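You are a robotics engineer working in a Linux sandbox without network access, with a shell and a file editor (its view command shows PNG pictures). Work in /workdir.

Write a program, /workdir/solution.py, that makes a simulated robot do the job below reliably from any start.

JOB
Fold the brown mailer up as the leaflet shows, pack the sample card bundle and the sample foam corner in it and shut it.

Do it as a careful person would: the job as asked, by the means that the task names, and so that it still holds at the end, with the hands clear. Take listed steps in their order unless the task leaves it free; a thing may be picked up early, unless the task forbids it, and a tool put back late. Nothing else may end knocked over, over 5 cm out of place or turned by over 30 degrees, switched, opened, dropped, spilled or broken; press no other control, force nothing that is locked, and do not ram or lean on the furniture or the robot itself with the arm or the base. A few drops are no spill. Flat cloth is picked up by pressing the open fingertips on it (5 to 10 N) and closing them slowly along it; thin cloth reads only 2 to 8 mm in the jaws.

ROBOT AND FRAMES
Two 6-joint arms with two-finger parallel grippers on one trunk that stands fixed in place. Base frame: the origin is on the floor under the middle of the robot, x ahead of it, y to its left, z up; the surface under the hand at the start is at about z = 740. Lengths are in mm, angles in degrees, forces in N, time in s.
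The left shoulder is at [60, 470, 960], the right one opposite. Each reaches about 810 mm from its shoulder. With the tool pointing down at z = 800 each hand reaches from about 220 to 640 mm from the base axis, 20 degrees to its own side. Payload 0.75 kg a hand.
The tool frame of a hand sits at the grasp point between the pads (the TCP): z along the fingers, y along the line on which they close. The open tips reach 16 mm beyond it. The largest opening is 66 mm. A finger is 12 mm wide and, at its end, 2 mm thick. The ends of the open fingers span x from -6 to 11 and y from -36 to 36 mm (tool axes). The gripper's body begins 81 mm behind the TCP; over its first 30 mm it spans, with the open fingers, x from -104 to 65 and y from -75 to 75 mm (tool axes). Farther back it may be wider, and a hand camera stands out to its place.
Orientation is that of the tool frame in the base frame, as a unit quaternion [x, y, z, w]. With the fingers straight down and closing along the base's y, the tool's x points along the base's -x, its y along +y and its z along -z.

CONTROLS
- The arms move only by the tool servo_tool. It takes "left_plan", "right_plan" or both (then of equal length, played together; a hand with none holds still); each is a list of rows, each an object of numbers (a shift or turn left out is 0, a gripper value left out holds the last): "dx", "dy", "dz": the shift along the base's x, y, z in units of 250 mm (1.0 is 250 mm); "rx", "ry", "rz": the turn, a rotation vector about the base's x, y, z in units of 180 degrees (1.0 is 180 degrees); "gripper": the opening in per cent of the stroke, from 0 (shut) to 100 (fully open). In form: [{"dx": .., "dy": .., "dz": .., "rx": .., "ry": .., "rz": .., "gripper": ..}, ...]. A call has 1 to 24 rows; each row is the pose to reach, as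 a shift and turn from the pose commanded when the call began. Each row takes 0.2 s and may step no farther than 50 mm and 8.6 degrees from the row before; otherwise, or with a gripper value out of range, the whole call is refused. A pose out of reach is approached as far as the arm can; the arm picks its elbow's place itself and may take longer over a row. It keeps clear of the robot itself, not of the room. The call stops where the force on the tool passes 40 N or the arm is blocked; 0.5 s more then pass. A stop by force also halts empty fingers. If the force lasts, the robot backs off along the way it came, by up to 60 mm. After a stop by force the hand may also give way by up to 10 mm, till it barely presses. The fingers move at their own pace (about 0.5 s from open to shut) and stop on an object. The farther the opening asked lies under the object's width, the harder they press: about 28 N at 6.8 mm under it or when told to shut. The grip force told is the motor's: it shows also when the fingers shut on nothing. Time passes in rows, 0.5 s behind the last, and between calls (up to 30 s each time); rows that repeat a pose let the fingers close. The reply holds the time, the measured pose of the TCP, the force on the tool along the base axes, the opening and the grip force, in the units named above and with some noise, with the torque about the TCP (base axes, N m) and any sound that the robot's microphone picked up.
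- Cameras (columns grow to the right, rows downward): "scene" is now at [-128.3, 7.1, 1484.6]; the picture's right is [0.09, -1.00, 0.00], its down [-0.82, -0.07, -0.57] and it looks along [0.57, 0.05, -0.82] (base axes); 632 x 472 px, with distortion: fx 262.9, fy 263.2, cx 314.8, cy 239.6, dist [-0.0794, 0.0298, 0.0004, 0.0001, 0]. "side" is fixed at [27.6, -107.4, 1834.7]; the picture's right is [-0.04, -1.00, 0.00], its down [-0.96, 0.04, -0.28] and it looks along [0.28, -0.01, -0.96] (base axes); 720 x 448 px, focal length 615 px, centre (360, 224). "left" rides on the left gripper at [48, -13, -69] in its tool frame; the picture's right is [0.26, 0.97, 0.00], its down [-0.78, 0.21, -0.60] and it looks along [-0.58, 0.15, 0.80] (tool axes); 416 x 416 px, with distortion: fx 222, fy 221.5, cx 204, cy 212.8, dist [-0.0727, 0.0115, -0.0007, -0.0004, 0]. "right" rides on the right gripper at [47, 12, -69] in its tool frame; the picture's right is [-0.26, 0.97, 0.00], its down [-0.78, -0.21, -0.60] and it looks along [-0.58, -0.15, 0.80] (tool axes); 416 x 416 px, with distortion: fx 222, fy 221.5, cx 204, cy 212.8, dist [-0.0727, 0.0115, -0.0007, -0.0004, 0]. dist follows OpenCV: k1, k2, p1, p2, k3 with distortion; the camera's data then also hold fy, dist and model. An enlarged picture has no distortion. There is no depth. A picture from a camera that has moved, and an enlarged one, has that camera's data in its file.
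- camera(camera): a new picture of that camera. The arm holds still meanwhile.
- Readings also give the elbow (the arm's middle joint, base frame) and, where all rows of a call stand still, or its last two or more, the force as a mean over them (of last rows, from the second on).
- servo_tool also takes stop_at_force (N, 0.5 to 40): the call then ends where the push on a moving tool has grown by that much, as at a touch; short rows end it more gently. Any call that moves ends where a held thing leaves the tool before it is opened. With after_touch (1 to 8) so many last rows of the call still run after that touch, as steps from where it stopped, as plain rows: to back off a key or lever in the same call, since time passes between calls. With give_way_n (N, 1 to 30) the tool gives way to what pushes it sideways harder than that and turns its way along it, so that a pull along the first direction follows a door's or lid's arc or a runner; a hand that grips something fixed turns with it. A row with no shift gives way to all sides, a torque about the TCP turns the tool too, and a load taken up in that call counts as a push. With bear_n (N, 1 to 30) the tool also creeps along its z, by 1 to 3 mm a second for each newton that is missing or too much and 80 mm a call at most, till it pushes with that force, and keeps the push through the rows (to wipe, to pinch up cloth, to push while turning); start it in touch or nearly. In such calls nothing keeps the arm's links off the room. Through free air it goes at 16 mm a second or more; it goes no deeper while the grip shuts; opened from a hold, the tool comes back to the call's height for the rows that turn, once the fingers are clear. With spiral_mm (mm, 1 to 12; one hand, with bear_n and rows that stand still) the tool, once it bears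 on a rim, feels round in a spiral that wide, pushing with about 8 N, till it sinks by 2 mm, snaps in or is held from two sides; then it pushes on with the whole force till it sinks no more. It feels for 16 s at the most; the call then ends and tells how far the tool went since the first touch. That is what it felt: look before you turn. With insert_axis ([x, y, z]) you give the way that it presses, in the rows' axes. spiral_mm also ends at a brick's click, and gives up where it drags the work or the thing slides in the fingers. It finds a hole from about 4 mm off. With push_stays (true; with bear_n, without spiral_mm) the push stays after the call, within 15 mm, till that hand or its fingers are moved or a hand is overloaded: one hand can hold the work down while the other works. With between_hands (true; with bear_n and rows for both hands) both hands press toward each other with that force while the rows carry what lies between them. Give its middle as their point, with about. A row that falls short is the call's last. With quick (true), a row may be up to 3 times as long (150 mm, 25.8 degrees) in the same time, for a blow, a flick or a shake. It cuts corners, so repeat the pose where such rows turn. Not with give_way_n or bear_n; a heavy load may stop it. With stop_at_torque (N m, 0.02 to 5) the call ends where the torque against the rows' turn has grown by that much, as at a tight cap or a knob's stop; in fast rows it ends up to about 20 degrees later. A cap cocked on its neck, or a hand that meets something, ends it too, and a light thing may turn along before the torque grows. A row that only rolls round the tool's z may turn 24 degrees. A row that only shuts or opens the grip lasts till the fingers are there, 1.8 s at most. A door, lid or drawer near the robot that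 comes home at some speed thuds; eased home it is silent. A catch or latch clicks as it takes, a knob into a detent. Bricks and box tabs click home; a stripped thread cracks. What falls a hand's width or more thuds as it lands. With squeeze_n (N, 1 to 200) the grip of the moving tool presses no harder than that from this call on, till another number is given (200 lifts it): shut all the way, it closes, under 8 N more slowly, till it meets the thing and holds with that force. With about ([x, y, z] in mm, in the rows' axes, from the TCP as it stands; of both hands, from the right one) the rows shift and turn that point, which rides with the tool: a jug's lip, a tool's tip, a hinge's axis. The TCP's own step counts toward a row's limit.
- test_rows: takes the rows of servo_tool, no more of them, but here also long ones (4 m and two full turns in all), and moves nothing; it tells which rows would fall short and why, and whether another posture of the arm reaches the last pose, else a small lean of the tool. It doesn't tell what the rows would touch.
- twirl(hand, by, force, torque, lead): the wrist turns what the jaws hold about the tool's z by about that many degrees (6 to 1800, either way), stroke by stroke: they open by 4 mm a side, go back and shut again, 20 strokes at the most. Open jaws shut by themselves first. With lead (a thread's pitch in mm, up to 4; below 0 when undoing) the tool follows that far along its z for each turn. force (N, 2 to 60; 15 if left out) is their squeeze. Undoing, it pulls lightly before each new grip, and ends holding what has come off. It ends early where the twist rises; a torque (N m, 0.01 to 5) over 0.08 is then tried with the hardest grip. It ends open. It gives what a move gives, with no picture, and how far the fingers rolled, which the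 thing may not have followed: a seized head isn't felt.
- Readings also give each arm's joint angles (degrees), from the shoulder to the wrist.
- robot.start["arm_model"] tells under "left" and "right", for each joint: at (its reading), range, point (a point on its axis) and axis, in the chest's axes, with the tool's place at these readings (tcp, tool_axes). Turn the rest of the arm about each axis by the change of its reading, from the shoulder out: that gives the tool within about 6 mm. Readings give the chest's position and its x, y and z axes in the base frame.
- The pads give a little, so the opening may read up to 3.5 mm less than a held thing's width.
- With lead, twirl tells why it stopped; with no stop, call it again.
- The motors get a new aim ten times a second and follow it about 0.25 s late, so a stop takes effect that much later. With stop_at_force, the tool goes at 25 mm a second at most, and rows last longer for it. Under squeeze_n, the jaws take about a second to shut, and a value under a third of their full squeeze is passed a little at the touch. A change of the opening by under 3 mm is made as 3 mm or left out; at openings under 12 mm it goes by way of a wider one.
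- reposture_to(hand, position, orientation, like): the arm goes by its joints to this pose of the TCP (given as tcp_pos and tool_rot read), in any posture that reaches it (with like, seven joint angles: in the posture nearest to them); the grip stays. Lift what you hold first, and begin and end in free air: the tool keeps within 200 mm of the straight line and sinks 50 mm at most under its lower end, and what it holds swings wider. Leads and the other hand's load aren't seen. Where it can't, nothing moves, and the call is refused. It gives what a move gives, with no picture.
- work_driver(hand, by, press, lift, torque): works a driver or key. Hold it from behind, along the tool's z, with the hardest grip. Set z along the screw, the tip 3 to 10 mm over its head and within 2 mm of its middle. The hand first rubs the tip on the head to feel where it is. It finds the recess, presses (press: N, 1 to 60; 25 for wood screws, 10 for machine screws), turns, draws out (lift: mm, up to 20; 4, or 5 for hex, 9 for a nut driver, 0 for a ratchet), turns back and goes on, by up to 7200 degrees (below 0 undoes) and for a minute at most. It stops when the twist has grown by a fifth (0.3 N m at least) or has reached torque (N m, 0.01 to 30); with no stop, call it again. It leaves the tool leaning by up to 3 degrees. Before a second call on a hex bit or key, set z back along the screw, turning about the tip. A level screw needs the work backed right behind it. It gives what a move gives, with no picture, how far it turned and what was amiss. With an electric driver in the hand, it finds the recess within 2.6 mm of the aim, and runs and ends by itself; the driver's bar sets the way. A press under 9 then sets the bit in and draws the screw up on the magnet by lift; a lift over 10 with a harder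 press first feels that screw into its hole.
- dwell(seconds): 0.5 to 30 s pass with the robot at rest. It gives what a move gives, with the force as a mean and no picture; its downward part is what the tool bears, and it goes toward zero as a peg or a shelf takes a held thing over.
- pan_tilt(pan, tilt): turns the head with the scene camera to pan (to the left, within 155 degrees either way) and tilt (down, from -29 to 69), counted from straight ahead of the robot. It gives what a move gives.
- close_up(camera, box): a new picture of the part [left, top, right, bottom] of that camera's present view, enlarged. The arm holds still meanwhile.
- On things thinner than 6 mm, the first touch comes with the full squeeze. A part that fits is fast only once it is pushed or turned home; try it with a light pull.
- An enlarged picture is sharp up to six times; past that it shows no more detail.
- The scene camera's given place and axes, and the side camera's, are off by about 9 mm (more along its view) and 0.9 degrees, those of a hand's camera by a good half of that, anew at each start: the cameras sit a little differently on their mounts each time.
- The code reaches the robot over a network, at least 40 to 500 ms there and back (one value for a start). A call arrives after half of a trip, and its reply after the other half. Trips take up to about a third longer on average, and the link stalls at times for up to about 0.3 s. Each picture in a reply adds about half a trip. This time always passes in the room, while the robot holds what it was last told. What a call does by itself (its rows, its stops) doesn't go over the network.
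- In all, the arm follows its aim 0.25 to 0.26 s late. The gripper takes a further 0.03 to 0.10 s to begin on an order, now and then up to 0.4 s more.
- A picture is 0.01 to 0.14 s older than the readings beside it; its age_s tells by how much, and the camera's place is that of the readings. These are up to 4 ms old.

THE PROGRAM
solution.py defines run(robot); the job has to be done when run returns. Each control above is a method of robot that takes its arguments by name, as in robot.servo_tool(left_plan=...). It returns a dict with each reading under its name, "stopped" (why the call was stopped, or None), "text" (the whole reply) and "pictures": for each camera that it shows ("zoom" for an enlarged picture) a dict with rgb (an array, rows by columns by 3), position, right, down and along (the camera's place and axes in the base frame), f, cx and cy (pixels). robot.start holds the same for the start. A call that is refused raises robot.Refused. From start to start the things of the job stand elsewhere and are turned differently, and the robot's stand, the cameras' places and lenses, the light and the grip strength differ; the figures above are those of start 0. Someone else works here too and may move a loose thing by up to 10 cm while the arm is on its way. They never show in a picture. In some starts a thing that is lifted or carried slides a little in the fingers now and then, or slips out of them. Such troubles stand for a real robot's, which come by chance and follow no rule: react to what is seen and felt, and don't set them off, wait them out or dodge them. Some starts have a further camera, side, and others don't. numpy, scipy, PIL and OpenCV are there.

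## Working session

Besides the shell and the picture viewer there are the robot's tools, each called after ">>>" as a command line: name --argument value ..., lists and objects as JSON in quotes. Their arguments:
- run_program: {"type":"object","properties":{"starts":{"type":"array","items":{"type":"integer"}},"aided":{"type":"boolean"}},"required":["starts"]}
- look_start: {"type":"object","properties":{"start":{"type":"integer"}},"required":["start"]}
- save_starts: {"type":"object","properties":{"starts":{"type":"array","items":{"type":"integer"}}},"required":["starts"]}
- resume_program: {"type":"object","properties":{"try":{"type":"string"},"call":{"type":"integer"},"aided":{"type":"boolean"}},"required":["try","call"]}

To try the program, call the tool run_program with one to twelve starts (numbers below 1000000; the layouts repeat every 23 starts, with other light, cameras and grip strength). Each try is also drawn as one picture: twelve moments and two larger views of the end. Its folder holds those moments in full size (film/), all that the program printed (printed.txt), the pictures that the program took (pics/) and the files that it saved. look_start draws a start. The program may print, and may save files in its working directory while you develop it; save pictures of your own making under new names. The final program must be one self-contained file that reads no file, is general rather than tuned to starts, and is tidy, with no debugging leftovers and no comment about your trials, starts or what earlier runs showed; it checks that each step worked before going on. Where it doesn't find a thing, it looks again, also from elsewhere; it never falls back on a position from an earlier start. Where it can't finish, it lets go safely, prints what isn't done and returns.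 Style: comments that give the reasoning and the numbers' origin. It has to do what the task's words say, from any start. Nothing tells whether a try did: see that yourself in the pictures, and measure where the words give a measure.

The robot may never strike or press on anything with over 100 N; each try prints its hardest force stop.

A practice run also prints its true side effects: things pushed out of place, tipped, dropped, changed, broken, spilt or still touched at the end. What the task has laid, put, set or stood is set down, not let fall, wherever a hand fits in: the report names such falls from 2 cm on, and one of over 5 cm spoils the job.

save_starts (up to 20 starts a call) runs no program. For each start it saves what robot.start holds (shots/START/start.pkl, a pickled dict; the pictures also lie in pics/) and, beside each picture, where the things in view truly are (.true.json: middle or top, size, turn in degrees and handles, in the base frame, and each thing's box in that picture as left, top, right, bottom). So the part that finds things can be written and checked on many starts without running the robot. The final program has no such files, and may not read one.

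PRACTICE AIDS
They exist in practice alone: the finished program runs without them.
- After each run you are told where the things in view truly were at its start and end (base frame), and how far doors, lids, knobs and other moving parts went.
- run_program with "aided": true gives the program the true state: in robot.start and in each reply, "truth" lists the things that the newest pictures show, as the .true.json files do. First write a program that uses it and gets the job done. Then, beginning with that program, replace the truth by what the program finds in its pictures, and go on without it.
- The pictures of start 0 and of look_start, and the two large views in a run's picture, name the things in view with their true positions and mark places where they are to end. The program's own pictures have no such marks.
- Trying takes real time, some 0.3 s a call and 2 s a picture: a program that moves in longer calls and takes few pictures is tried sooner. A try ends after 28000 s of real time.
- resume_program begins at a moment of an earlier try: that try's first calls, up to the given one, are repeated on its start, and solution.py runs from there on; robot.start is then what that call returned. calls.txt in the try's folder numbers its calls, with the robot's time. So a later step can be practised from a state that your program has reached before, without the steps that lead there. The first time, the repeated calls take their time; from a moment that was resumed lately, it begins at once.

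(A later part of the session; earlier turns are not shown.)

```bash
cd /workdir; cat /tmp/src_120/h_fold.py
```

```text
# ---------------------------------------------------------------- folding
def flank(hand):
    """The hand leaning so far outward that the finger's flank, not its end, bears on a double wall."""
    return aim([-1.3 * SIDE[hand], 0.1, -1], [0, -1, 0])


def lid_spot(hand, lid, flap, reach):
    """The place on the outside of the flap (reach > 0) or of the lid (reach < 0), counted from their crease.

    The lid is 109.5 mm long and hinges on the upright back wall, 64.4 mm above the table.
    """
    a, b = np.radians([lid, lid + flap * (reach > 0)])
    return np.array([SIDE[hand] * 15, HALF_Y - 109.5 * np.sin(a) - reach * np.sin(b) + BOARD / 2 * np.cos(b),
                     64.4 + 109.5 * np.cos(a) + reach * np.cos(b) + BOARD / 2 * np.sin(b)])


class Folder(Hands):
    """The single folding moves. Each begins and ends in free air unless it says that it holds something."""

    def handles(self, goal):
        """For each hand a spot and an orientation to slide the mailer by: easy here and at the goal, and far apart."""
        folds, ends, options = self.mailer.folds, (self.mailer, goal), []
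        for hand, s in SIDE.items():
            # A spot will do as long as the creases named with it are still flat.
            spots = ((30, 15, []), (70, 15, [f'{hand} front ear', f'{hand} back ear']),
                     (125, -15, [f'{hand} outer']), (125, 35, [f'{hand} outer']),
                     (195, 0, [f'{hand} outer', f'{hand} inner']),
                     (115, 85, ['back']), (60, 88, ['back']), (55, 170, ['back']))
            leaning = [aim([0.1, 0.45 * s, -1], camera) for camera in ([0, -s, 0], [-1, 0, 0])]
            choices = [((s * x, y, 5), R) for x, y, creases in spots
                       if all(abs(folds[name]) < 8 for name in creases) for R in leaning]
            if self.mailer.rolled(hand):
                choices = [((s * 75, -24, 65), self.mailer.axes @ flank(hand))]
            options.append([(self.comfort(hand, [self.handle_way(m, *choice, -10) for m in ends], ends), choice)
                            for choice in choices])

        def merit(pair):
            """The hands need 120 mm between them, and the farther apart they are, the better they turn the mailer."""
            (left_margin, left), (right_margin, right) = pair
            apart = min((m.world(left[0]) - m.world(right[0]))[1] for m in ends)
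            margins = np.array([left_margin, right_margin, (apart - 120) / 2])
            return (np.minimum(margins, 10) + 2 * np.minimum(margins, 0)).sum() + 0.04 * min(apart, 260)

        return [choice for _, choice in max(itertools.product(*options), key=merit)]

    def handle_way(self, mailer, spot, R, lift=0, push=(0, 0, 0)):
        """A hand on a double wall turns with the mailer; a fingertip on a flat panel need not."""
        if spot[2] > 5:
            R = yawed(mailer.yaw - self.mailer.yaw) @ R
        return Way(mailer.world(spot) + lift * UP - R @ TIP, R, 0, push)

    def drag(self, goal):
        """Slides the mailer toward a place with both hands, turning it by 40 degrees at most, and looks at it."""
        start = self.mailer
        goal = start.toward(goal, min(1, 40 / max(abs(wrap(goal.yaw - start.yaw)), 1)))
        handles = dict(zip(HANDS, self.handles(goal)))
        self.say('drag', *[h[0] for h in handles.values()])

        def at(hand, mailer, lift=0, push=(0, 0, 0)):
            return self.handle_way(mailer, *handles[hand], lift, push)

        self.swing(**{hand: at(hand, start, 105) for hand in HANDS})
        self.move({hand: [at(hand, start, 11)] for hand in HANDS})
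        for hand in HANDS:
            self.press(hand, at(hand, start, 0, -13 * UP))
        along = {hand: at(hand, goal).p - at(hand, start).p for hand in HANDS}
        parts = np.linspace(0, 1, 2 + int(max(map(np.linalg.norm, along.values())) / 9))[1:]
        # The soft arms are led by the 3 N that the sliding takes under a push of 13 N.
        push = {hand: 3 * way / max(np.linalg.norm(way), 15) - 13 * UP for hand, way in along.items()}
        self.move({hand: [at(hand, start.toward(goal, part), 0, push[hand]) for part in parts] for hand in HANDS},
                  free=False)
        for hand in HANDS:
            self.shift(hand, 15 * UP, step=6, free=False)
        self.move({hand: [at(hand, goal, 105)] for hand in HANDS})
        self.rest(*HANDS)
        self.mailer = goal
        self.look()

    def place(self, goal, within=12):
        """Slides the mailer until it is near a place; after a pull that fell short, the next one aims beyond it."""
        target = goal
        for _ in range(6):
            now = self.mailer
            if now.off(goal) < within:
                return
            if now.off(goal) < 20 and now.off(target) < 20:
                target = Mailer(goal.x + (target.x - now.x) / 2, goal.y + (target.y - now.y) / 2, goal.yaw)
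            self.drag(target)
        if self.mailer.off(goal) > 2 * within:
            raise Failed('the mailer could not be slid into place')

    def grip_at(self, crease, outward, camera):
        """Makes poses with one fingertip at a crease, or inset from it, and the hand tilted up from the other."""
        crease, outward = np.array([*crease, 4.0]), np.array([*outward, 0.0])

        def grip(tilt, opening, width=None, inset=0, lift=0, force=0):
            R = rot(np.cross(outward, UP), tilt) @ aim(-UP, camera)
            tip = finger(R, -outward, width or opening)
            return self.way(crease - inset * outward + lift * UP, R, opening, tip, -force * UP)

        return grip

    def land(self, hand, grip, inset, force, clear=0.8):
        """Stands the inner fingertip on its spot with the outer one clear degrees off the table; returns that tilt.

        The board is 3 mm thick, which is 2.6 degrees across the open hand, so the level is found by touch.
        """
        arm = self.arm[hand]
        inward = self.mailer.axes.T @ (grip(0, OPEN, inset=1).p - grip(0, OPEN).p)
        spot = self.mailer.local(grip(0, OPEN, inset=inset).p + grip(0, OPEN).R @ TIP) + OPEN / 2 * inward

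        def tips():
            return [self.where(hand, finger(arm.pose()[1], self.mailer.axes @ inward * s, OPEN)) for s in (1, -1)]

        # The probing is done 4 mm farther out, where the outer finger is sure to find the table.
        self.swing(**{hand: grip(-2, OPEN, inset=inset - 4, lift=100)})
        self.settle(hand, grip(2, OPEN, inset=inset - 4, lift=12))
        self.press(hand, grip(2, OPEN, inset=inset - 4, force=14))
        board = tips()[0]
        self.touch(hand, grip(-6, OPEN, inset=inset - 4, force=9))
        wanted = np.clip(np.degrees((tips()[1][2] - board[2]) / OPEN) + clear, -2.8, -1)
        level, miss = wanted, (spot - board) @ inward - 4
        for _ in range(4):
            arm.trim = arm.trim + self.mailer.axes @ inward * miss
            self.touch(hand, grip(level + 1, OPEN, inset=inset, lift=8))
            self.press(hand, grip(level, OPEN, inset=inset, force=force))
            inner, outer = tips()
            miss, tilt = (spot - inner) @ inward, np.degrees((outer[2] - inner[2]) / OPEN)
            self.say('landed', inner - spot, tilt, wanted, arm.force)
            if tilt > wanted + 1.4:                  # the outer finger stands on the board's edge
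                spot, miss = spot - 1.5 * inward, miss - 1.5
                continue
            level += wanted - tilt
            if abs(miss) < 1.8:                      # the jaws are 3 mm wider than the panel
                break
        return level

    def first_lift(self, hand, grip, span, tilt, force=21):
        """Tilts a flat panel up: one fingertip stands on its crease, the other takes its free edge, span mm away.

        Only the friction of the inner fingertip holds against the squeeze, so that is limited to 0.6 of the push.
        """
        while tilt > 25 and self.comfort(hand, [grip(tilt + 3, OPEN)]) == -np.inf:
            tilt -= 3
        level, shut = self.land(hand, grip, 1, force), span - 14
        self.touch(hand, *[grip(level, shut, (OPEN + span) / 2, inset=1, force=force)] * 2,
                   steady=True, squeeze_n=0.6 * force)
        held = self.arm[hand].width
        self.say('bitten', held, self.reply[hand + '_grip_force'], self.arm[hand].force)
        if held > span - 11:                         # else the jaws have slid over the edge
            self.touch(hand, grip(tilt, shut, held, force=0.75 * force), turn=6)
            self.say('tilted', self.arm[hand].width, self.reply[hand + '_grip_force'], self.arm[hand].force)
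            # Leaning by over 40 degrees, a fingertip catches in the board and would carry it off.
            self.touch(hand, grip(25, shut, held, force=12), turn=6)
        self.shift(hand, 0 * UP, OPEN, free=False, squeeze_n=200)
        self.shift(hand, 10 * UP, free=False)
        self.go(hand, grip(25, OPEN, lift=110))

    def hook_lid(self):
        """One finger slides under the lifted wing and raises the lid far enough for the hand to get behind it."""
        def at(X, angle, lean=44, lift=0):
            # The tip keeps to the lower half of the gap under the wing; on the table it would jam.
            height = lift + (BOARD / 2 if angle else 0.25 * min(self.mailer.folds['left wing'], 22))
            a = np.radians(angle)
            R = rot([1, 0, 0], 0.4 * angle) @ aim([np.tan(np.radians(lean)), 0, -1], [0, 1, 0])
            # The wing is widest 122 mm from the back wall's crease, about which the whole lid turns.
            point = [X, HALF_Y + 122 * np.cos(a), height + 122 * np.sin(a)]
            return self.way(point, R, 40, finger(R, [-1, 0, 0], 40))

        self.swing(left=at(-200, 0, lift=95))
        self.go('left', at(-160, 0, lift=10))
        self.touch('left', at(-150, 0), at(-108, 0), step=9)
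        self.note('under')
        self.touch('left', at(-98, 8, 48), at(-92, 20, 55), at(-90, 35, 60), at(-90, 57, 60), step=9)
        self.note('hooked')
        self.touch('left', at(-92, 32, 60), at(-125, 12, 52), step=14)
        self.go('left', at(-190, 14, 52), at(-220, 14, 52, 70))

    def fold_back(self):
        """The shut fingers go under the raised lid from the side and push the back wall over to 128 degrees.

        They slide down the lid onto the wall itself as it rises, or the lid's own crease would give instead.
        """
        def at(angle, radius, toward_wrist, X=-56, force=0):
            a = np.radians(angle)
            point = [X, HALF_Y + radius * np.cos(a), BOARD / 2 + radius * np.sin(a)]
            push = force * np.array([0, -np.sin(a), np.cos(a)])
            return self.way(point, aim(-np.array(toward_wrist), -UP), 0, push=push)

        # The hand lies as flat as its body allows, to pass between the table and the lid.
        low, flat, steep = (-0.75, 0.38, 0.55), (-0.85, 0.45, 0.28), (-0.65, 0.55, 0.52)
        self.swing(left=at(29, 220, low, -150))
        self.go('left', at(8, 190, low, -115))
        self.touch('left', at(8.3, 177, low, -66), step=10)
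        self.note('in')
        self.touch('left', at(20, 172, flat), at(33, 150, flat), at(45, 110, flat, force=1), at(58, 82, flat, force=1),
                   at(70, 68, flat, -50, 2), step=12)
        self.note('70')
        self.touch('left', at(85, 55, steep, -25, 3), at(100, 52, steep, -5, 4), at(114, 50, steep, 0, 6),
                   at(128, 50, steep, 0, 10))
        self.note('over')
        self.touch('left', at(110, 51, steep, 0), at(85, 55, steep, -20), at(52, 60, steep), step=12)
        self.go('left', at(45, 150, steep, -200))

    def raise_front(self, hand):
        """Shuts the hand over the lifted wall, whose edge rides up the outer finger; True if it did."""
        grip = self.grip_at((SIDE[hand] * 48, -HALF_Y), (0, -1), [SIDE[hand], 0, 0])
        self.swing(**{hand: grip(-1, OPEN, inset=3, lift=110)})
        self.settle(hand, grip(-1, OPEN, inset=3, lift=45))
        self.press(hand, grip(-1, OPEN, inset=3, force=10))
        self.touch(hand, *[grip(-1, opening, inset=3, force=10) for opening in (58, 50, 40, 30, 20, 12)])
        self.note('shut %.0f' % self.reply[hand + '_grip_force'])
        stood = self.arm[hand].width < 25
        if stood:
            self.touch(hand, grip(15, 12, inset=3, force=10))
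        self.touch(hand, grip(0, 60, inset=6, lift=8), step=10)
        self.go(hand, grip(0, 60, inset=6, lift=100))
        return stood

    def overfold_front(self, hand):
        """The shut fingertips lead the front wall over to 154 degrees, from where it springs back to nearly upright."""
        s = SIDE[hand]
        R = aim([-0.1 * s, 0.28, -1], [s, 0, 0])

        def at(angle, radius=50, force=0):
            a = np.radians(angle)
            point = [35 * s, -HALF_Y - radius * np.cos(a), BOARD / 2 + radius * np.sin(a)]
            return self.way(point, R, 0, push=force * np.array([0, np.sin(a), np.cos(a)]))

        self.swing(**{hand: at(60, 140)})
        self.go(hand, at(50, 100), at(29, 64))
        self.touch(hand, at(33, 54), at(45, 42, 1), at(70, 42, 1), at(100, 47, 3), at(130, force=5), step=8)
        self.note('130')
        self.touch(hand, at(143, force=13), at(154, force=24), step=3)
        self.note('152')
        self.touch(hand, at(140), at(110), at(80), at(60), step=14)
        self.go(hand, at(70, 140))

    def sweep_front_ear(self, hand):
        """Leads the ear past a right angle with one finger's inner face, low down, or the wall would fold instead."""
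        s = SIDE[hand]

        def at(angle, radius=40, z=10, opening=34):
            a, roll = np.radians([angle, np.clip(angle, -30, 90)])
            ahead = np.array([-s * np.sin(roll), np.cos(roll), 0])
            lean = np.interp(angle, [45, 95, 115], [0.14, 0, -0.15])
            R = aim([0, lean, -1], [s * np.cos(roll), np.sin(roll), 0])
            point = [s * (90 + radius * np.cos(a)), radius * np.sin(a) - HALF_Y, z]
            return self.way(point, R, opening, finger(R, -ahead, opening))

        # The ear hangs outward by up to 50 degrees, so the finger comes down beyond that.
        self.swing(**{hand: at(-62, 42, 110, 50)})
        self.go(hand, at(-62, 42, 14, 50), step=20)
        self.touch(hand, *[at(angle) for angle in (-30, 0, 30, 60, 90, 112)], step=7, turn=7)
        self.note('112')
        self.touch(hand, at(90), at(65), at(42), step=12, turn=8)
        self.go(hand, at(42, 40, 85))

    def pinch_front_ear(self, hand):
        """One finger takes the ear on round while the other backs the wall, which would keep any outward bend."""
        s = SIDE[hand]
        R = aim([-0.2 * s, 0, -1], [s, 0, 0])

        def at(angle, radius, behind, z=34):
            a = np.radians(angle)
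            opening = radius * np.sin(a) + behind
            point = [s * (90 + radius * np.cos(a)), radius * np.sin(a) - HALF_Y, z]
            return self.way(point, R, opening, finger(R, [0, 1, 0], opening))

        # The wall leans out by up to 19 mm at its top; the finger keeps clear of that until it is behind the wall.
< truncated lines 271-281 >
...p=10)
        self.go(hand, at(55, 40, 14, 130))

    def fold_front_ear(self, hand):
        self.sweep_front_ear(hand)
        self.pinch_front_ear(hand)

    def fold_back_ear(self, hand):
        """The shut fingertips get under the ear of the leaning back wall and lead it round to 150 degrees."""
        s, ear = SIDE[hand], f'{hand} back ear'

        def at(angle, radius=42, up=18, lift=0):
            # Close to the wall's foot, a push has little leverage to fold the wall instead.
            point = self.mailer.but({ear: angle}).on(ear, s * (90 + radius), HALF_Y + up)
            late = np.interp(angle, [90, 160], [0, 1])
            return self.way(point + lift * UP, aim([-s * (0.8 - 0.45 * late), 0.12 * late, -1], [s, 0, 0]), 0)

        def beside(X, Y, z):
            return self.way([s * X, Y, z], aim([-s * 0.8, 0, -1], [s, 0, 0]), 0)

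        self.swing(**{hand: beside(230, 92, 110)})
        self.go(hand, beside(175, 92, 14))
        self.touch(hand, beside(134, 90, 10), step=10)
        self.touch(hand, *[at(angle, 44, 12) for angle in (0, 25, 50)])
        self.note('50')
        self.touch(hand, *[at(angle) for angle in (75, 100, 125)])
        self.note('125')
        self.touch(hand, at(150))
        self.note('150')
        self.touch(hand, at(115), at(90), at(60, 50), step=12, turn=8)
        self.go(hand, at(45, 75, lift=85))

    def clamp_ear(self, hand):
        """Grips a back ear and holds it down on the base: that stands the back wall upright and pins the mailer."""
        s, ear = SIDE[hand], f'{hand} back ear'
        now = self.mailer.folds['back']

        def at(wall, opening, lift=0, force=0):
            point = self.mailer.but({'back': wall, ear: 90}).on(ear, s * 123, HALF_Y + 22)
            R = aim([0, np.interp(wall, [55, 90], [0.05, 0.27]), -1], [0, 1, 0])      # leaning away from the lid
            return self.way(point + lift * UP, R, opening, push=-force * UP)

        self.swing(**{hand: at(now, 50, 90)})
        self.go(hand, at(now, 50), step=20)
        self.touch(hand, *[at(now, 0)] * 3, steady=True)
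        self.note('gripped')
        self.touch(hand, *[at(wall, 0, force=force) for wall, force in zip(np.linspace(now, 92, 4)[1:], (4, 8, 20))])
        self.note('clamped')

    def raise_side(self, hand):
        """One finger slides in under the lifted inner wall and raises the outer wall to 76 degrees.

        The hand leans outward, so that the finger goes in like a wedge.
        """
        s = SIDE[hand]
        R = aim([-s * np.tan(np.radians(44)), 0.08, -1], [0, 1, 0])

        def at(radius, angle, opening=OPEN):
            a = np.radians(angle)
            point = [s * (HALF_X + radius * np.cos(a)), 0, radius * np.sin(a)]
            return self.way(point, R, opening, finger(R, [s, 0, 0], opening))

        # From the outer wall's crease it is 63 mm to its other edge and 132 mm to the inner wall's free edge.
        self.swing(**{hand: at(175, 31, 40)})
        self.go(hand, at(145, 8, 40))
        self.touch(hand, at(138, 2, 40), at(79, 3, 40), step=9)
        self.note('under')
        for part in ((at(70, 15, 40), at(58, 28, 46)), (at(52, 45, 60),), (at(52, 62), at(54, 76))):
            self.touch(hand, *part)
            self.note('raised')
        self.touch(hand, at(60, 50), at(110, 28), step=14)
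        self.go(hand, at(175, 36), at(205, 46))

    def roll_side(self, hand):
        """Rolls a raised side wall over the ears with the open hand, and ends holding the double wall squeezed.

        The inner finger leads the inner wall in and down, while the outer one follows behind the outer wall.
        """
        s = SIDE[hand]

        def at(u, z, lean, opening, force=0):
            """The inner fingertip u mm out from the middle; the finished wall is 65 mm high, its middle at u = 90."""
            R = aim([-s * np.tan(np.radians(lean)), 0.22, -1], [0, 1, 0])
            return self.way([s * u, 10, z], R, opening, finger(R, [-s, 0, 0], opening), -force * UP)

        if self.mailer.folds[f'{hand} top'] < 20:
            u, _, z = np.abs(self.mailer.on(f'{hand} inner', s * 225.4, 0))      # the free edge
            start = max(u + 14, 200), min(z - 18, 76), 1
            over = (160, 85, 3), (107, 92, 7), (90, 88, 15), (74, 81, 24)
        else:
            # A wall that has sprung back lies like a roof; the outer finger has to pass under its ridge.
            start, over = (105, 82, 24), ((88, 77, 25), (74, 76, 25))
        self.swing(**{hand: at(200, 170, 1, OPEN)})
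        self.go(hand, at(*start, OPEN))
        # The outer finger stands the outer wall upright first, or the inner wall would come down on top of an ear.
        self.touch(hand, *[at(*place, OPEN) for place in over], at(62, 75, 25, OPEN), at(61, 74, 25, 52),
                   at(60, 74, 25, 41), step=5, turn=3)
        self.note('roll 74')
        self.touch(hand, at(60, 62, 15, 39), at(61, 51, 8, 37), step=5, turn=3)
        self.note('roll 61')
        self.touch(hand, at(66, 46, 5, 32), at(74, 45, 2, 24), at(80, 46, 0, 17), at(86, 47, 0, 6, 2),
                   *[at(89, 47, 0, 0, 5)] * 3, step=5, turn=3)
        self.note('roll 89')

    def seat_side(self, hand):
        """While one hand squeezes the double wall, the other presses its ridge down until the tabs click.

        The jaws creep shut on three boards, 9 mm. If they stay wider, an ear is caught and pressing would only crush
        it; if they shut further, the wall has been missed.
        """
        s, other = SIDE[hand], OTHER[hand]
        for _ in range(6):
            if self.arm[hand].width > 3 * BOARD:
                self.take(self.robot.dwell(seconds=1))
        if not 5 < self.arm[hand].width < 14:
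            return
        middle = self.where(hand)
        # The other hand lies nearly level and reaches across from the front, under the first one's body.
        lean, turn = np.radians([70, 35])
        fingers = [s * np.sin(lean) * np.cos(turn), np.sin(lean) * np.sin(turn), -np.cos(lean)]
        R = rot(fingers, 12 * s) @ aim(fingers, -UP)

        def at(back, lift, force=0):
            return self.way([middle[0] + 7 * s, middle[1] - 48, 75 + lift] - back * R[:, 2], R, 0, push=-force * UP)

        self.reposture(other, at(120, 30).p, at(120, 30).R, -1)
        self.go(other, at(50, 10), at(0, 9), step=20)
        self.note('over')
        clicks, self.patience = self.clicks, self.patience + 1
        self.press(other, at(0, 0, 8))
        self.touch(other, at(0, -1, 22))
        # The squeeze holds the wall and the ears by friction, so it is eased as the tabs go down into their slots.
        p, grip = self.arm[hand].pose(self.arm[hand].wanted)
        for squeeze in (9, 5, 3):
            self.touch(hand, *[Way(p, grip, 0, -7 * UP)] * 3, squeeze_n=squeeze)
        self.foot(hand, 'eased')
        self.touch(hand, *[Way(p, grip, 20)] * 3, squeeze_n=200)
        self.foot(hand, 'opened')
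        # The readings run some 6 N above the push, and the robot stops at 40 N.
        for force in (25, 28, 31, 34):
            if self.clicks > clicks or not self.touch(other, at(0, -2, force)):
                break
            self.foot(hand, 'pressed %d' % force)
        self.shift(other, 7 * UP, step=6, free=False)
        self.go(other, at(50, 6), at(120, 30))

    def hold_edge(self, hand, Y, force):
        """Bears on a double wall's outer edge with the flank lying flat, clear of the lid and its wings."""
        s = SIDE[hand]
        self.hold(hand, (s * 87, Y, 69), aim([-3.7 * s, 0, -1], [0, -1, 0]), force)

    def hold_wall(self, hand, Y, force):
        """Bears on a double wall with the finger's flank; its thin end would cut into the narrow top strip."""
        self.hold(hand, (SIDE[hand] * 75, Y, 65), flank(hand), force)

    def turn_wing(self, hand, to, rest):
        """Grips a wing by its faces, turns it about its crease and lets it back to rest; False if it was not there.

        A mere push on a wing that stands out sideways would fold the lid instead.
        """
        s, wing = SIDE[hand], f'{hand} wing'
        now, lid = self.mailer.folds[wing], self.mailer.folds['lid']

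        def at(angle, opening, lid=0, back=0):
            # The fingers lie in the wing's plane and lean out by 30 degrees, which keeps the hand off the flap.
            bent = self.mailer.but({wing: angle, 'lid': lid})
            tip, beside, above = (bent.on(wing, s * x, y) for x, y in ((108, 175), (137, 175), (126, 205)))
            R = aim(tip - above, beside - tip)
            return self.way(tip - back * R[:, 2], R, opening)

        self.swing(**{hand: at(now, 50, lid, 120)})
        self.go(hand, at(now, 50, lid), step=20)
        self.touch(hand, *[at(now, 0, lid)] * 3, steady=True)
        self.note('wing gripped')
        gripped = self.arm[hand].width > 1
        if gripped:
            parts = np.linspace(0, 1, 9)[1:]
            self.touch(hand, *[at(now + part * (to - now), 0, lid * (1 - part)) for part in parts], turn=6)
            self.note('wing turned')
            self.touch(hand, at(to, 24), at((to + rest) / 2, 34), at(rest, 44), turn=8)
            now, lid = rest, 0
        self.go(hand, at(now, 44, lid), at(now, 44, lid, 90), step=20)
        self.mailer = self.mailer.but({wing: now})
        return gripped

    def wing_way(self, hand, angle, radius, opening, out=0, lift=0):
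        """The front fingertip on a circle round the wing's crease, well above the wing's rounded lower edge."""
        s, a = SIDE[hand], np.radians(angle)
        R = aim([-1.8 * s, 0, -1], [s, 0, 0])
        point = [s * (82 + radius * np.cos(a) + out), HALF_Y - radius * np.sin(a), 108 + lift]
        return self.way(point, R, opening, finger(R, [0, -1, 0], opening))

    def pinch_wing(self, hand):
        """One finger takes the wing on round, the other stays behind the lid; True if they then hold the two flat."""
        at = functools.partial(self.wing_way, hand)
        self.swing(**{hand: at(40, 36, 48, 120, 75)})
        self.go(hand, at(40, 36, 48, 10), step=25)
        self.follow(hand, at(65, 35, 52), at(85, 35, 54))
        self.note('85')
        self.follow(hand, at(108, 36, 54), at(132, 37, 48))
        self.note('132')
        self.arm[hand].trim = self.arm[hand].trim / 2
        self.touch(hand, at(155, 37, 26), *[at(175, 37, 0)] * 3, step=9)
        self.shift(hand, 0 * UP, free=False)
        self.note('pinched')
        return 3.5 < self.arm[hand].width < 12       # two boards read 6 mm

    def release_wing(self, hand):
        """Opens the pinch along the wing's arc, so that the wing springs back gently, to just past a right angle."""
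        at = functools.partial(self.wing_way, hand)
        self.arm[hand].trim = np.zeros(3)
        self.touch(hand, at(172, 37, 12), at(150, 40, 32), at(120, 48, 60), at(85, 56, 66, 0, 8), step=14)
        self.go(hand, at(30, 110, 66, 0, 80))

    def lid_way(self, hand, point, lean, opening, front=True, force=0):
        """The front (or back) fingertip at a point; high up the hand leans toward its shoulder to stay in reach."""
        s = SIDE[hand]
        R = aim([-s * np.interp(point[2], [90, 160], [0.2, 0.6]), np.tan(np.radians(lean)), -1], [s, 0, 0])
        return self.way(point, R, opening, finger(R, [0, -1 if front else 1, 0], opening), -force * UP)

    def fold_flap(self, hand):
        """The shut fingertips lead the flap forward to 118 degrees; the other hand has to steady the lid."""
        def at(flap, reach=42, lean=0):
            return self.lid_way(hand, lid_spot(hand, 3, flap, reach), lean, 0)

        # The flap is 58 mm long, so the fingers pass over it at 75 mm.
        self.swing(**{hand: at(0, 85)})
        self.go(hand, at(-20, 75), at(-28, 46), step=25)
        self.follow(hand, *[at(flap) for flap in (0, 25, 50, 75)])
        self.note('75')
        self.follow(hand, at(97, 40, 5), at(118, 40, 12))
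        self.note('118')
        self.arm[hand].trim = np.zeros(3)
        self.touch(hand, at(90), at(60, 46), step=14)
        self.go(hand, at(45, 90))

    def open_lid(self, hand):
        """Pushes a lid that hangs half shut back upright, with the finger's flank under the flap's free edge."""
        def at(lid, clear=0):
            edge = lid_spot(hand, lid, self.mailer.folds['flap'], 58)
            return self.lid_way(hand, edge + [0, -2 - clear, -14], 35, 0)

        lid = self.mailer.folds['lid']
        start = at(lid, 22)
        self.swing(**{hand: Way(start.p + 95 * UP, start.R, 0)})
        self.go(hand, start, step=25)
        self.follow(hand, *[at(angle) for angle in np.linspace(lid, -9, 6)], step=12, give=10)
        self.note('opened')
        self.shift(hand, [0, -60, 0], step=15, free=False)
        self.shift(hand, [SIDE[hand] * 150, 0, 20])

    def shut_lid(self, hand):
        """The front finger bends the flap and leads the lid down; the back finger then cradles the lid against it.

        The flap's edge passes inside the front wall only if the flap is held at 112 degrees or more until the lid has
        come to 67 degrees. The other hand has to hold the box, and is taken away at the end.
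        """
        spot, at = functools.partial(lid_spot, hand), functools.partial(self.lid_way, hand)

        def cradle(lid, flap, reach, back):
            point = spot(lid, flap, reach)
            gap = spot(lid, flap, -back) - point
            return at(point, np.degrees(np.arctan2(gap[2], gap[1])), min(np.linalg.norm(gap), OPEN))

        lid, flap = self.mailer.folds['lid'], self.mailer.folds['flap']
        self.swing(**{hand: at(spot(lid, flap, 42) + 55 * UP, -5, 54)})
        self.go(hand, at(spot(lid, flap - 15, 48), -8, 54), step=25)
        self.follow(hand, at(spot(lid + 3, 85, 40), -10, 54), at(spot(lid + 2, 104, 40), -12, 49))
        self.note('0/104')
        self.follow(hand, cradle(lid + 4, 112, 39, 30), cradle(max(lid + 4, 22), 113, 38, 33))
        self.note('22/113')
        self.follow(hand, cradle(36, 115, 38, 40), cradle(50, 118, 38, 48))
        self.note('50/118')
        self.follow(hand, cradle(58, 118, 36, 48), cradle(67, 112, 28, 48))
        self.note('67/112')
        # The jaws open only little by little, so that the lid cannot spring up and let the flap out again.
        self.touch(hand, at(spot(72, 0, -44), 3, 50, False, 2), at(spot(80, 0, -40), -5, 56, False, 4))
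        self.note('80')
        self.touch(hand, at(spot(90, 0, -38), -5, OPEN, False, 11))
        self.note('90')
        # The other hand leaves first, outward, while this one keeps the box down.
        self.shift(OTHER[hand], [SIDE[hand] * -8, 0, 4], step=4, free=False)
        self.shift(OTHER[hand], [SIDE[hand] * -50, 0, 25], step=15)
        self.note('left')
        self.touch(hand, at(spot(90, 0, -38) + 25 * UP, -5, OPEN, False))
        self.go(hand, at(spot(90, 0, -38) + 110 * UP, -5, OPEN, False))
```

```bash
cd /workdir; cat src/g_hands.py; cat src/b_model.py
```

```text
# ---------------------------------------------------------------- simple moves
def finger(R, toward, opening):
    """The end of the finger that lies toward a direction, in the tool frame."""
    return TIP + [0, np.sign(R[:, 1] @ toward) * opening / 2, 0]


class Hands(Cell):
    """Moves that the steps of the job are made of; places are in the mailer's frame."""

    def way(self, point, R, opening=None, tip=TIP, push=(0, 0, 0)):
        """The Way that puts a point of the tool, by default the middle between the finger ends, at a place."""
        R = self.mailer.axes @ R
        return Way(self.mailer.world(point) - R @ tip, R, opening, self.mailer.axes @ push)

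    def where(self, hand, tip=TIP):
        p, R = self.arm[hand].pose()
        return self.mailer.local(p + R @ tip)

    def comfort(self, hand, ways, mailers=None):
        """The worst margin along some poses, up to 30; below zero they are awkward, and at -inf out of reach.

        It is in mm to the room and the mailer, and in degrees to a straight wrist, a straight or doubled-up elbow and
        the limits of the two rolling joints.
        """
        arm, worst = self.arm[hand], 30
        edges = [edge_points(m, self.overview.position)[0][::3] for m in mailers or [self.mailer]]
        q = arm.posture(ways[0].p, ways[0].R)
        for way, near in zip(ways, itertools.cycle(edges)):
            q = None if q is None else arm.solve(way.p, way.R, q)
            if q is None:
                return -np.inf
            angles = np.degrees(q)
            worst = min(worst, self.room.clearance(way) - 8, off_hand(way, near) - 14,
                        abs(angles[4]) - 8, angles[2] - 35, 152 - angles[2], 170 - np.abs(angles[[3, 5]]).max())
        return worst

    def go(self, hand, *ways, **options):
        return self.move({hand: ways}, **options)

    def touch(self, hand, *ways, step=6, turn=4, **options):
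        """A move in contact, at 30 mm a second: the robot's stops take a quarter of a second to act."""
        return self.move({hand: ways}, step=step, turn=turn, free=False, **options)

    def swing(self, **goals):
        """Takes hands through free air by their joints, never lower than the lower end of the way."""
        ways = {}
        for hand, goal in goals.items():
            arm = self.arm[hand]
            arm.trim = np.zeros(3)
            q = arm.posture(goal.p, goal.R)
            if q is None:
                raise Blocked(f'the {hand} arm does not reach {np.round(goal.p + TABLE)}')
            count = 1 + int(np.abs(q - arm.wanted).max() / np.radians(4.5))
            poses = [arm.pose(between_q) for between_q in np.linspace(arm.wanted, q, count + 1)]
            floor = min(poses[0][0][2], goal.p[2])
            ways[hand] = [Way([*p[:2], max(p[2], floor)], R, goal.opening) for p, R in poses[1:]]
        self.move(ways, step=48, turn=8.4)
        for hand, goal in goals.items():
            del self.arm[hand].trail[:-1]
            if not self.arm[hand].synced:
                self.reposture(hand, goal.p, goal.R)

    def shift(self, hand, by, opening=None, **options):
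        """Ends any push and moves straight from where the hand is."""
        arm = self.arm[hand]
        p, R = arm.pose()
        arm.wanted, arm.trim = arm.q, np.zeros(3)
        return self.go(hand, Way(p + self.mailer.axes @ by, R, opening), **options)

    def rest(self, *hands):
        """An upturned wrist has to pass through its singular place, which only the robot's own joint move can do."""
        upright = {hand: Way(REST[hand], DOWN) for hand in hands if self.arm[hand].q[4] > 0}
        if upright:
            self.swing(**upright)
        for hand in hands:
            if np.linalg.norm(self.arm[hand].pose()[0] - REST[hand]) > 8:
                self.reposture(hand, REST[hand], DOWN)

    def settle(self, hand, way, within=0.8):
        """Goes to a pose in free air and trims the aim until the fingertips stand over it."""
        arm = self.arm[hand]
        for attempt in range(4):
            self.go(hand, way, free=attempt == 0)
            p, R = arm.pose()
            miss = (way.p + way.R @ TIP - p - R @ TIP) * [1, 1, 0]
            if np.abs(miss).max() < within:
                break
            arm.trim = arm.trim + miss

    def follow(self, hand, *ways, step=9, give=20):
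        """A slow move against a light load: what the soft arm lags behind is added to its aim, up to give mm."""
        arm = self.arm[hand]
        for way in ways:
            for _ in range(3):
                self.touch(hand, way, step=step, turn=6)
                p, R = arm.pose()
                miss = way.p + way.R @ TIP - p - R @ TIP
                arm.trim = arm.trim + 0.7 * miss
                arm.trim *= give / max(give, np.linalg.norm(arm.trim))
                if np.linalg.norm(miss) < 3.5:
                    break

    def press(self, hand, way):
        """Comes down on a surface, lets the lagging arm catch up, and bears on it."""
        return self.touch(hand, *[Way(way.p, way.R, way.opening)] * 2, way, step=4)

    def hold(self, hand, point, R, force=20):
        """Pins the mailer to the table with the shut fingertips; 20 N hold it against the creases' few newtons."""
        point = np.array([*point, 2 * BOARD][:3])
        self.swing(**{hand: self.way(point - 50 * R[:, 2] + 75 * UP, R, 0)})
        self.go(hand, self.way(point + 12 * UP, R))
        self.press(hand, self.way(point, R, push=-force * UP))
        self.confirm()

    def confirm(self):
        """Someone may have moved the mailer while the hand was on its way; once it is pinned, it stays."""
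        before = self.mailer
        view = self.close_up(before.world([[x, y, 0] for x in (-260, 260) for y in (-130, 300)]))
        found = search_mailer(view, before, range(-24, 25, 4), 120)
        self.say('confirm', found.off(before)) if found.off(before) > 9 else 0
        if found.off(before) > 18:                   # two of the search's steps of 4 degrees
            self.mailer = found
            raise Moved('the mailer keeps being moved')

    def let_go(self, hand):
        """Lifts a hand that bears on the mailer, and draws it back along its fingers."""
        self.shift(hand, 12 * UP, step=6, free=False)
        back = -self.mailer.axes.T @ self.arm[hand].pose()[1][:, 2]
        self.shift(hand, 50 * back + 65 * UP)
# ---------------------------------------------------------------- the mailer
# Mailer frame: origin under the middle of the base, X along it to the right, Y toward the lid.
BOARD = 3.0                          # thickness
HALF_X, HALF_Y = 93.2, 56.6          # creases of the side walls and of the front and back wall


def make_panels():
    """The flat blank's panels as measured on it: parent, crease and outline; 'cut' lists the free edges.

    A side wall is double: 'outer' stands up, the narrow 'top' passes over the ears, and 'inner' comes down behind them.
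    """
    panels = {}

    def add(name, parent, crease, outward, outline, cut):
        panels[name] = dict(parent=parent, crease=np.array([*crease, BOARD / 2]), axis=np.cross([*outward, 0], UP),
                            outline=np.array(outline, float), cut=cut)

    def add_side(hand, name, parent, x, outline, cut):
        s = SIDE[hand]
        add(f'{hand} {name}', parent, (s * x, 0), (s, 0), [(s * a, b) for a, b in outline], cut)

    def arc(x, y, r, first, last, n):
        return [(x + r * np.cos(a), y + r * np.sin(a)) for a in np.radians(np.linspace(first, last, n))]

    add('base', None, (0, 0), (1, 0), [(-93.2, -56.6), (93.2, -56.6), (93.2, 56.6), (-93.2, 56.6)], [])
    add('front', 'base', (0, -56.6), (0, -1),
        [(-90, -56.6), (-90, -119)] + arc(0, -119, 11, 180, 0, 5) + [(90, -119), (90, -56.6)], range(1, 7))
    add('back', 'base', (0, 56.6), (0, 1), [(90, 56.6), (90, 119.5), (-90, 119.5), (-90, 56.6)], [])
    add('lid', 'back', (0, 119.5), (0, 1), [(82, 119.5), (82, 229), (-82, 229), (-82, 119.5)], [])
    add('flap', 'lid', (0, 229), (0, 1),
        [(78, 229)] + arc(58, 267, 20, 0, 90, 4) + arc(-58, 267, 20, 90, 180, 4) + [(-78, 229)], range(9))
    for hand in HANDS:
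        add_side(hand, 'outer', 'base', 93.2, [(93.2, -58), (156.3, -58), (156.3, 58), (93.2, 58)], [0, 2])
        add_side(hand, 'top', f'{hand} outer', 156.3, [(156.3, -54), (163.1, -54), (163.1, 54), (156.3, 54)], [])
        add_side(hand, 'inner', f'{hand} top', 163.1,
                 [(163.1, -54)] + [(225.4, y) for y in (-51, -42, -18, 18, 42, 51)] + [(163.1, 54)], [0, 1, 3, 5, 6])
        for t, wall in ((-1, 'front'), (1, 'back')):
            add_side(hand, f'{wall} ear', wall, 90,
                     [(90, t * 59.5), (143, t * 59.5), (143, t * 101), (118, t * 115), (90, t * 117)], range(4))
        add_side(hand, 'wing', 'lid', 82,
                 [(82, 121.5), (100, 126), (116, 136), (129, 151), (137, 168), (137, 203), (82, 223)], range(6))
    return panels


PANELS = make_panels()


def carried(name):
    """A panel and all that hang on it."""
    names = [name]
    for other, panel in PANELS.items():
        if panel['parent'] in names:
            names.append(other)
    return names


class Mailer:
    """Where the mailer lies and how far each crease is folded (degrees, inward)."""

    def __init__(self, x, y, yaw, folds=None):
        self.x, self.y, self.yaw = x, y, yaw
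        self.folds = {name: 0.0 for name in PANELS if name != 'base'} | (folds or {})

    def but(self, folds=None):
        """The same mailer with some creases folded otherwise."""
        return Mailer(self.x, self.y, self.yaw, self.folds | (folds or {}))

    def toward(self, goal, part):
        """The same mailer slid part of the way to another place."""
        return Mailer(self.x + part * (goal.x - self.x), self.y + part * (goal.y - self.y),
                      self.yaw + part * wrap(goal.yaw - self.yaw), self.folds)

    def off(self, other):
        """The larger of the shift and of what the turn makes at the side walls, in mm."""
        return max(np.hypot(other.x - self.x, other.y - self.y), 120 * np.radians(abs(wrap(other.yaw - self.yaw))))

    def near(self, other, shift, turn):
        return np.hypot(other.x - self.x, other.y - self.y) < shift and abs(wrap(other.yaw - self.yaw)) < turn

    def rolled(self, hand):
        """Whether a double wall is rolled in, which takes two right angles."""
        return self.folds[f'{hand} top'] + self.folds[f'{hand} inner'] > 160

    @property
    def boxed(self):
        """With both double walls rolled in, the front half is rigid and gives the place whatever the lid does."""
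        return all(map(self.rolled, HANDS))

    @property
    def axes(self):
        return yawed(self.yaw)

    def world(self, point):
        return np.asarray(point, float) @ self.axes.T + [self.x, self.y, 0]

    def local(self, point):
        return (np.asarray(point, float) - [self.x, self.y, 0]) @ self.axes

    def placed(self):
        """For each panel the rotation and shift that carry it from the flat blank into the room."""
        out = {'base': (self.axes, np.array([self.x, self.y, 0.0]))}
        for name, fold in self.folds.items():
            panel = PANELS[name]
            R, t = out[panel['parent']]
            Q = spin(panel['axis'] * np.radians(fold))
            out[name] = (R @ Q, t + R @ (panel['crease'] - Q @ panel['crease']))
        return out

    def outlines(self):
        return [PANELS[name]['outline'] @ R[:, :2].T + t for name, (R, t) in self.placed().items()]

    def on(self, name, x, y):
        """Mailer-frame place of the point of a panel that lies at x, y in the flat blank."""
        R, t = self.placed()[name]
        return self.local(R @ [x, y, BOARD / 2] + t)
```

```bash
cd /workdir; ls runs | tail -45; ls runs/124_start506 | head -20; ls runs/124_start506/film; ls runs/124_start506/pics | wc -l; cat dev/mk.sh; cat dev/n.sh; ls dev
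```

```text
117_start309
117_start311
117_start312
117_start313
117_start314
117_start315
117_start317
117_start320
117_start321
118_start320
119_start10
119_start3
119_start9
120_start392
120_start395
120_start397
120_start398
120_start400
120_start401
120_start404
120_start405
120_start407
120_start409
120_start410
120_start412
121_start405
122_start405
123_start0
123_start398
123_start400
123_start401
123_start405
123_start407
124_start506
124_start508
124_start509
124_start511
124_start514
124_start515
124_start518
124_start520
124_start521
124_start523
124_start526
124_start528
calls.txt
film
film.png
pics
printed.txt
solution.py
00_0s.png
01_29s.png
02_63s.png
03_119s.png
04_162s.png
05_237s.png
06_340s.png
07_479s.png
08_625s.png
09_784s.png
10_918s.png
11_1027s.png
180
#!/bin/bash
# mk.sh "args of go"
printf "import sys; sys.path.insert(0,'/workdir/dev')\nfrom go import *\ndef run(robot): go(robot,$1)\n" > /workdir/solution.py
#!/bin/bash
# notes of the last run, or of run $1 (e.g. 109_start3); $2 = width
d=$(ls -d /workdir/runs/${1:-}* | tail -1); [ -d /workdir/runs/$1 -a -n "$1" ] && d=/workdir/runs/$1
sed 's/ (the readings are from after the stop)//; s/; the commanded pose is now the measured one//' $d/notes.txt | cut -c1-${2:-175}
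__pycache__
an1.py
astdiff.py
base.py
build.py
coll.py
crop.py
ctl.py
devjob.py
dry.py
ds.py
ed.py
go.py
h1.py
h2.py
h3.py
h4.py
h5.py
h6.py
h7.py
haultest.py
hs.py
kin.py
lagchk.py
lay.py
lay2.py
lib.py
lint.py
ls.py
mc.py
mk.sh
mm.sh
mv.py
n.sh
offl.py
old_h_fold_1.txt
ov.py
q.py
rect.py
s1.py
s2.py
s3.py
s4.py
s5.py
see.py
show.py
sim.py
t1.py
t10.py
t2.py
t20.py
t21.py
t22.py
t23.py
t24.py
t25.py
t26.py
t27.py
t3.py
t30.py
t31.py
t32.py
t33.py
t34.py
t35.py
t36.py
t4.py
t40.py
t41.py
t42.py
t43.py
t44.py
t45.py
t46.py
t47.py
t48.py
t5.py
t50.py
t51.py
t52.py
t6.py
t60.py
t61.py
t62.py
t63.py
t64.py
t65.py
t66.py
t67.py
t68.py
t69.py
t7.py
t70.py
t71.py
t72.py
t73.py
t74.py
t75.py
t76.py
t77.py
t8.py
t80.py
t9.py
tf.py
tops.py
vis.py
x1.py
```

```bash
cd /workdir; cp /tmp/solution_120.py solution.py; ls runs/124_start506/pics | tr '\n' ' '; echo; sed -n '395,470p' runs/124_start506/calls.txt | cut -c1-130
```

```text
000_left.json 000_left.png 000_right.json 000_right.png 000_scene.json 000_scene.png 000_side.json 000_side.png 003_scene.json 003_scene.png 004_scene.json 004_scene.png 005_zoom.json 005_zoom.png 007_left.json 007_left.png 010_left.json 010_left.png 012_left.json 012_left.png 014_left.json 014_left.png 017_left.json 017_left.png 019_left.json 019_left.png 022_left.json 022_left.png 024_left.json 024_left.png 027_left.json 027_left.png 029_left.json 029_left.png 033_right.json 033_right.png 035_right.json 035_right.png 038_right.json 038_right.png 040_right.json 040_right.png 042_right.json 042_right.png 045_right.json 045_right.png 047_right.json 047_right.png 050_right.json 050_right.png 052_right.json 052_right.png 055_right.json 055_right.png 057_scene.json 057_scene.png 058_zoom.json 058_zoom.png 059_scene.json 059_scene.png 060_zoom.json 060_zoom.png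 061_zoom.json 061_zoom.png 065_left.json 065_left.png 085_zoom.json 085_zoom.png 086_zoom.json 086_zoom.png 087_zoom.json 087_zoom.png 088_zoom.json 088_zoom.png 089_zoom.json 089_zoom.png 104_zoom.json 104_zoom.png 105_scene.json 105_scene.png 106_zoom.json 106_zoom.png 119_zoom.json 119_zoom.png 138_zoom.json 138_zoom.png 154_zoom.json 154_zoom.png 175_zoom.json 175_zoom.png 179_zoom.json 179_zoom.png 204_zoom.json 204_zoom.png 215_zoom.json 215_zoom.png 226_zoom.json 226_zoom.png 241_zoom.json 241_zoom.png 256_zoom.json 256_zoom.png 261_zoom.json 261_zoom.png 282_zoom.json 282_zoom.png 287_zoom.json 287_zoom.png 307_zoom.json 307_zoom.png 311_zoom.json 311_zoom.png 332_zoom.json 332_zoom.png 342_zoom.json 342_zoom.png 347_zoom.json 347_zoom.png 362_zoom.json 362_zoom.png 367_zoom.json 367_zoom.png 382_zoom.json 382_zoom.png 383_zoom.json 383_zoom.png 393_zoom.json 393_zoom.png 424_zoom.json 424_zoom.png 425_zoom.json 425_zoom.png 426_zoom.json 426_zoom.png 427_zoom.json 427_zoom.png 428_zoom.json 428_zoom.png 449_zoom.json 449_zoom.png 450_zoom.json 450_zoom.png 451_zoom.json 451_zoom.png 452_zoom.json 452_zoom.png 453_zoom.json 453_zoom.png 473_zoom.json 473_zoom.png 474_zoom.json 474_zoom.png 475_zoom.json 475_zoom.png 476_zoom.json 476_zoom.png 477_zoom.json 477_zoom.png 487_zoom.json 487_zoom.png 507_zoom.json 507_zoom.png 508_zoom.json 508_zoom.png 509_zoom.json 509_zoom.png 510_zoom.json 510_zoom.png 511_zoom.json 511_zoom.png 532_zoom.json 532_zoom.png 533_zoom.json 533_zoom.png 534_zoom.json 534_zoom.png 535_zoom.json 535_zoom.png 536_zoom.json 536_zoom.png 
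395 817.7 s servo_tool
396 819.3 s servo_tool
397 820.7 s servo_tool
398 826.4 s servo_tool
399 828.4 s servo_tool
400 828.6 s close_up
401 830.0 s close_up
402 831.1 s close_up
403 832.4 s close_up
404 833.5 s close_up
405 841.3 s servo_tool
406 844.2 s servo_tool
407 845.9 s servo_tool
408 847.4 s servo_tool
409 849.5 s servo_tool
410 855.0 s servo_tool
411 857.7 s servo_tool
412 859.0 s servo_tool
413 864.6 s servo_tool
414 867.5 s servo_tool
415 869.6 s servo_tool
416 872.1 s servo_tool
417 873.8 s servo_tool
418 875.1 s servo_tool
419 876.7 s servo_tool
420 878.0 s servo_tool
421 883.6 s servo_tool
422 885.9 s servo_tool
423 886.0 s close_up
424 887.1 s close_up
425 888.4 s close_up
426 889.4 s close_up
427 890.7 s close_up
428 896.6 s servo_tool
429 897.9 s servo_tool
430 900.2 s servo_tool
431 902.5 s servo_tool
432 903.8 s servo_tool
433 905.2 s servo_tool
434 906.7 s servo_tool
435 908.0 s servo_tool
436 912.0 s servo_tool
437 912.2 s close_up
438 918.3 s servo_tool
439 921.2 s servo_tool
440 922.9 s servo_tool
441 924.4 s servo_tool
442 926.5 s servo_tool
443 932.3 s servo_tool
444 934.7 s servo_tool
445 936.0 s servo_tool
446 941.8 s servo_tool
447 944.6 s servo_tool
448 946.7 s servo_tool
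449 949.2 s servo_tool
450 950.9 s servo_tool
451 952.2 s servo_tool
452 953.8 s servo_tool
453 955.1 s servo_tool
454 960.8 s servo_tool
455 962.8 s servo_tool
456 963.0 s close_up
457 964.0 s close_up
458 965.1 s close_up
459 966.3 s close_up
460 967.2 s close_up
461 975.0 s servo_tool
462 977.8 s servo_tool
463 979.5 s servo_tool
464 981.2 s servo_tool
465 983.4 s servo_tool
466 988.9 s servo_tool
467 991.2 s servo_tool
468 992.5 s servo_tool
469 998.1 s servo_tool
470 1001.0 s servo_tool
```

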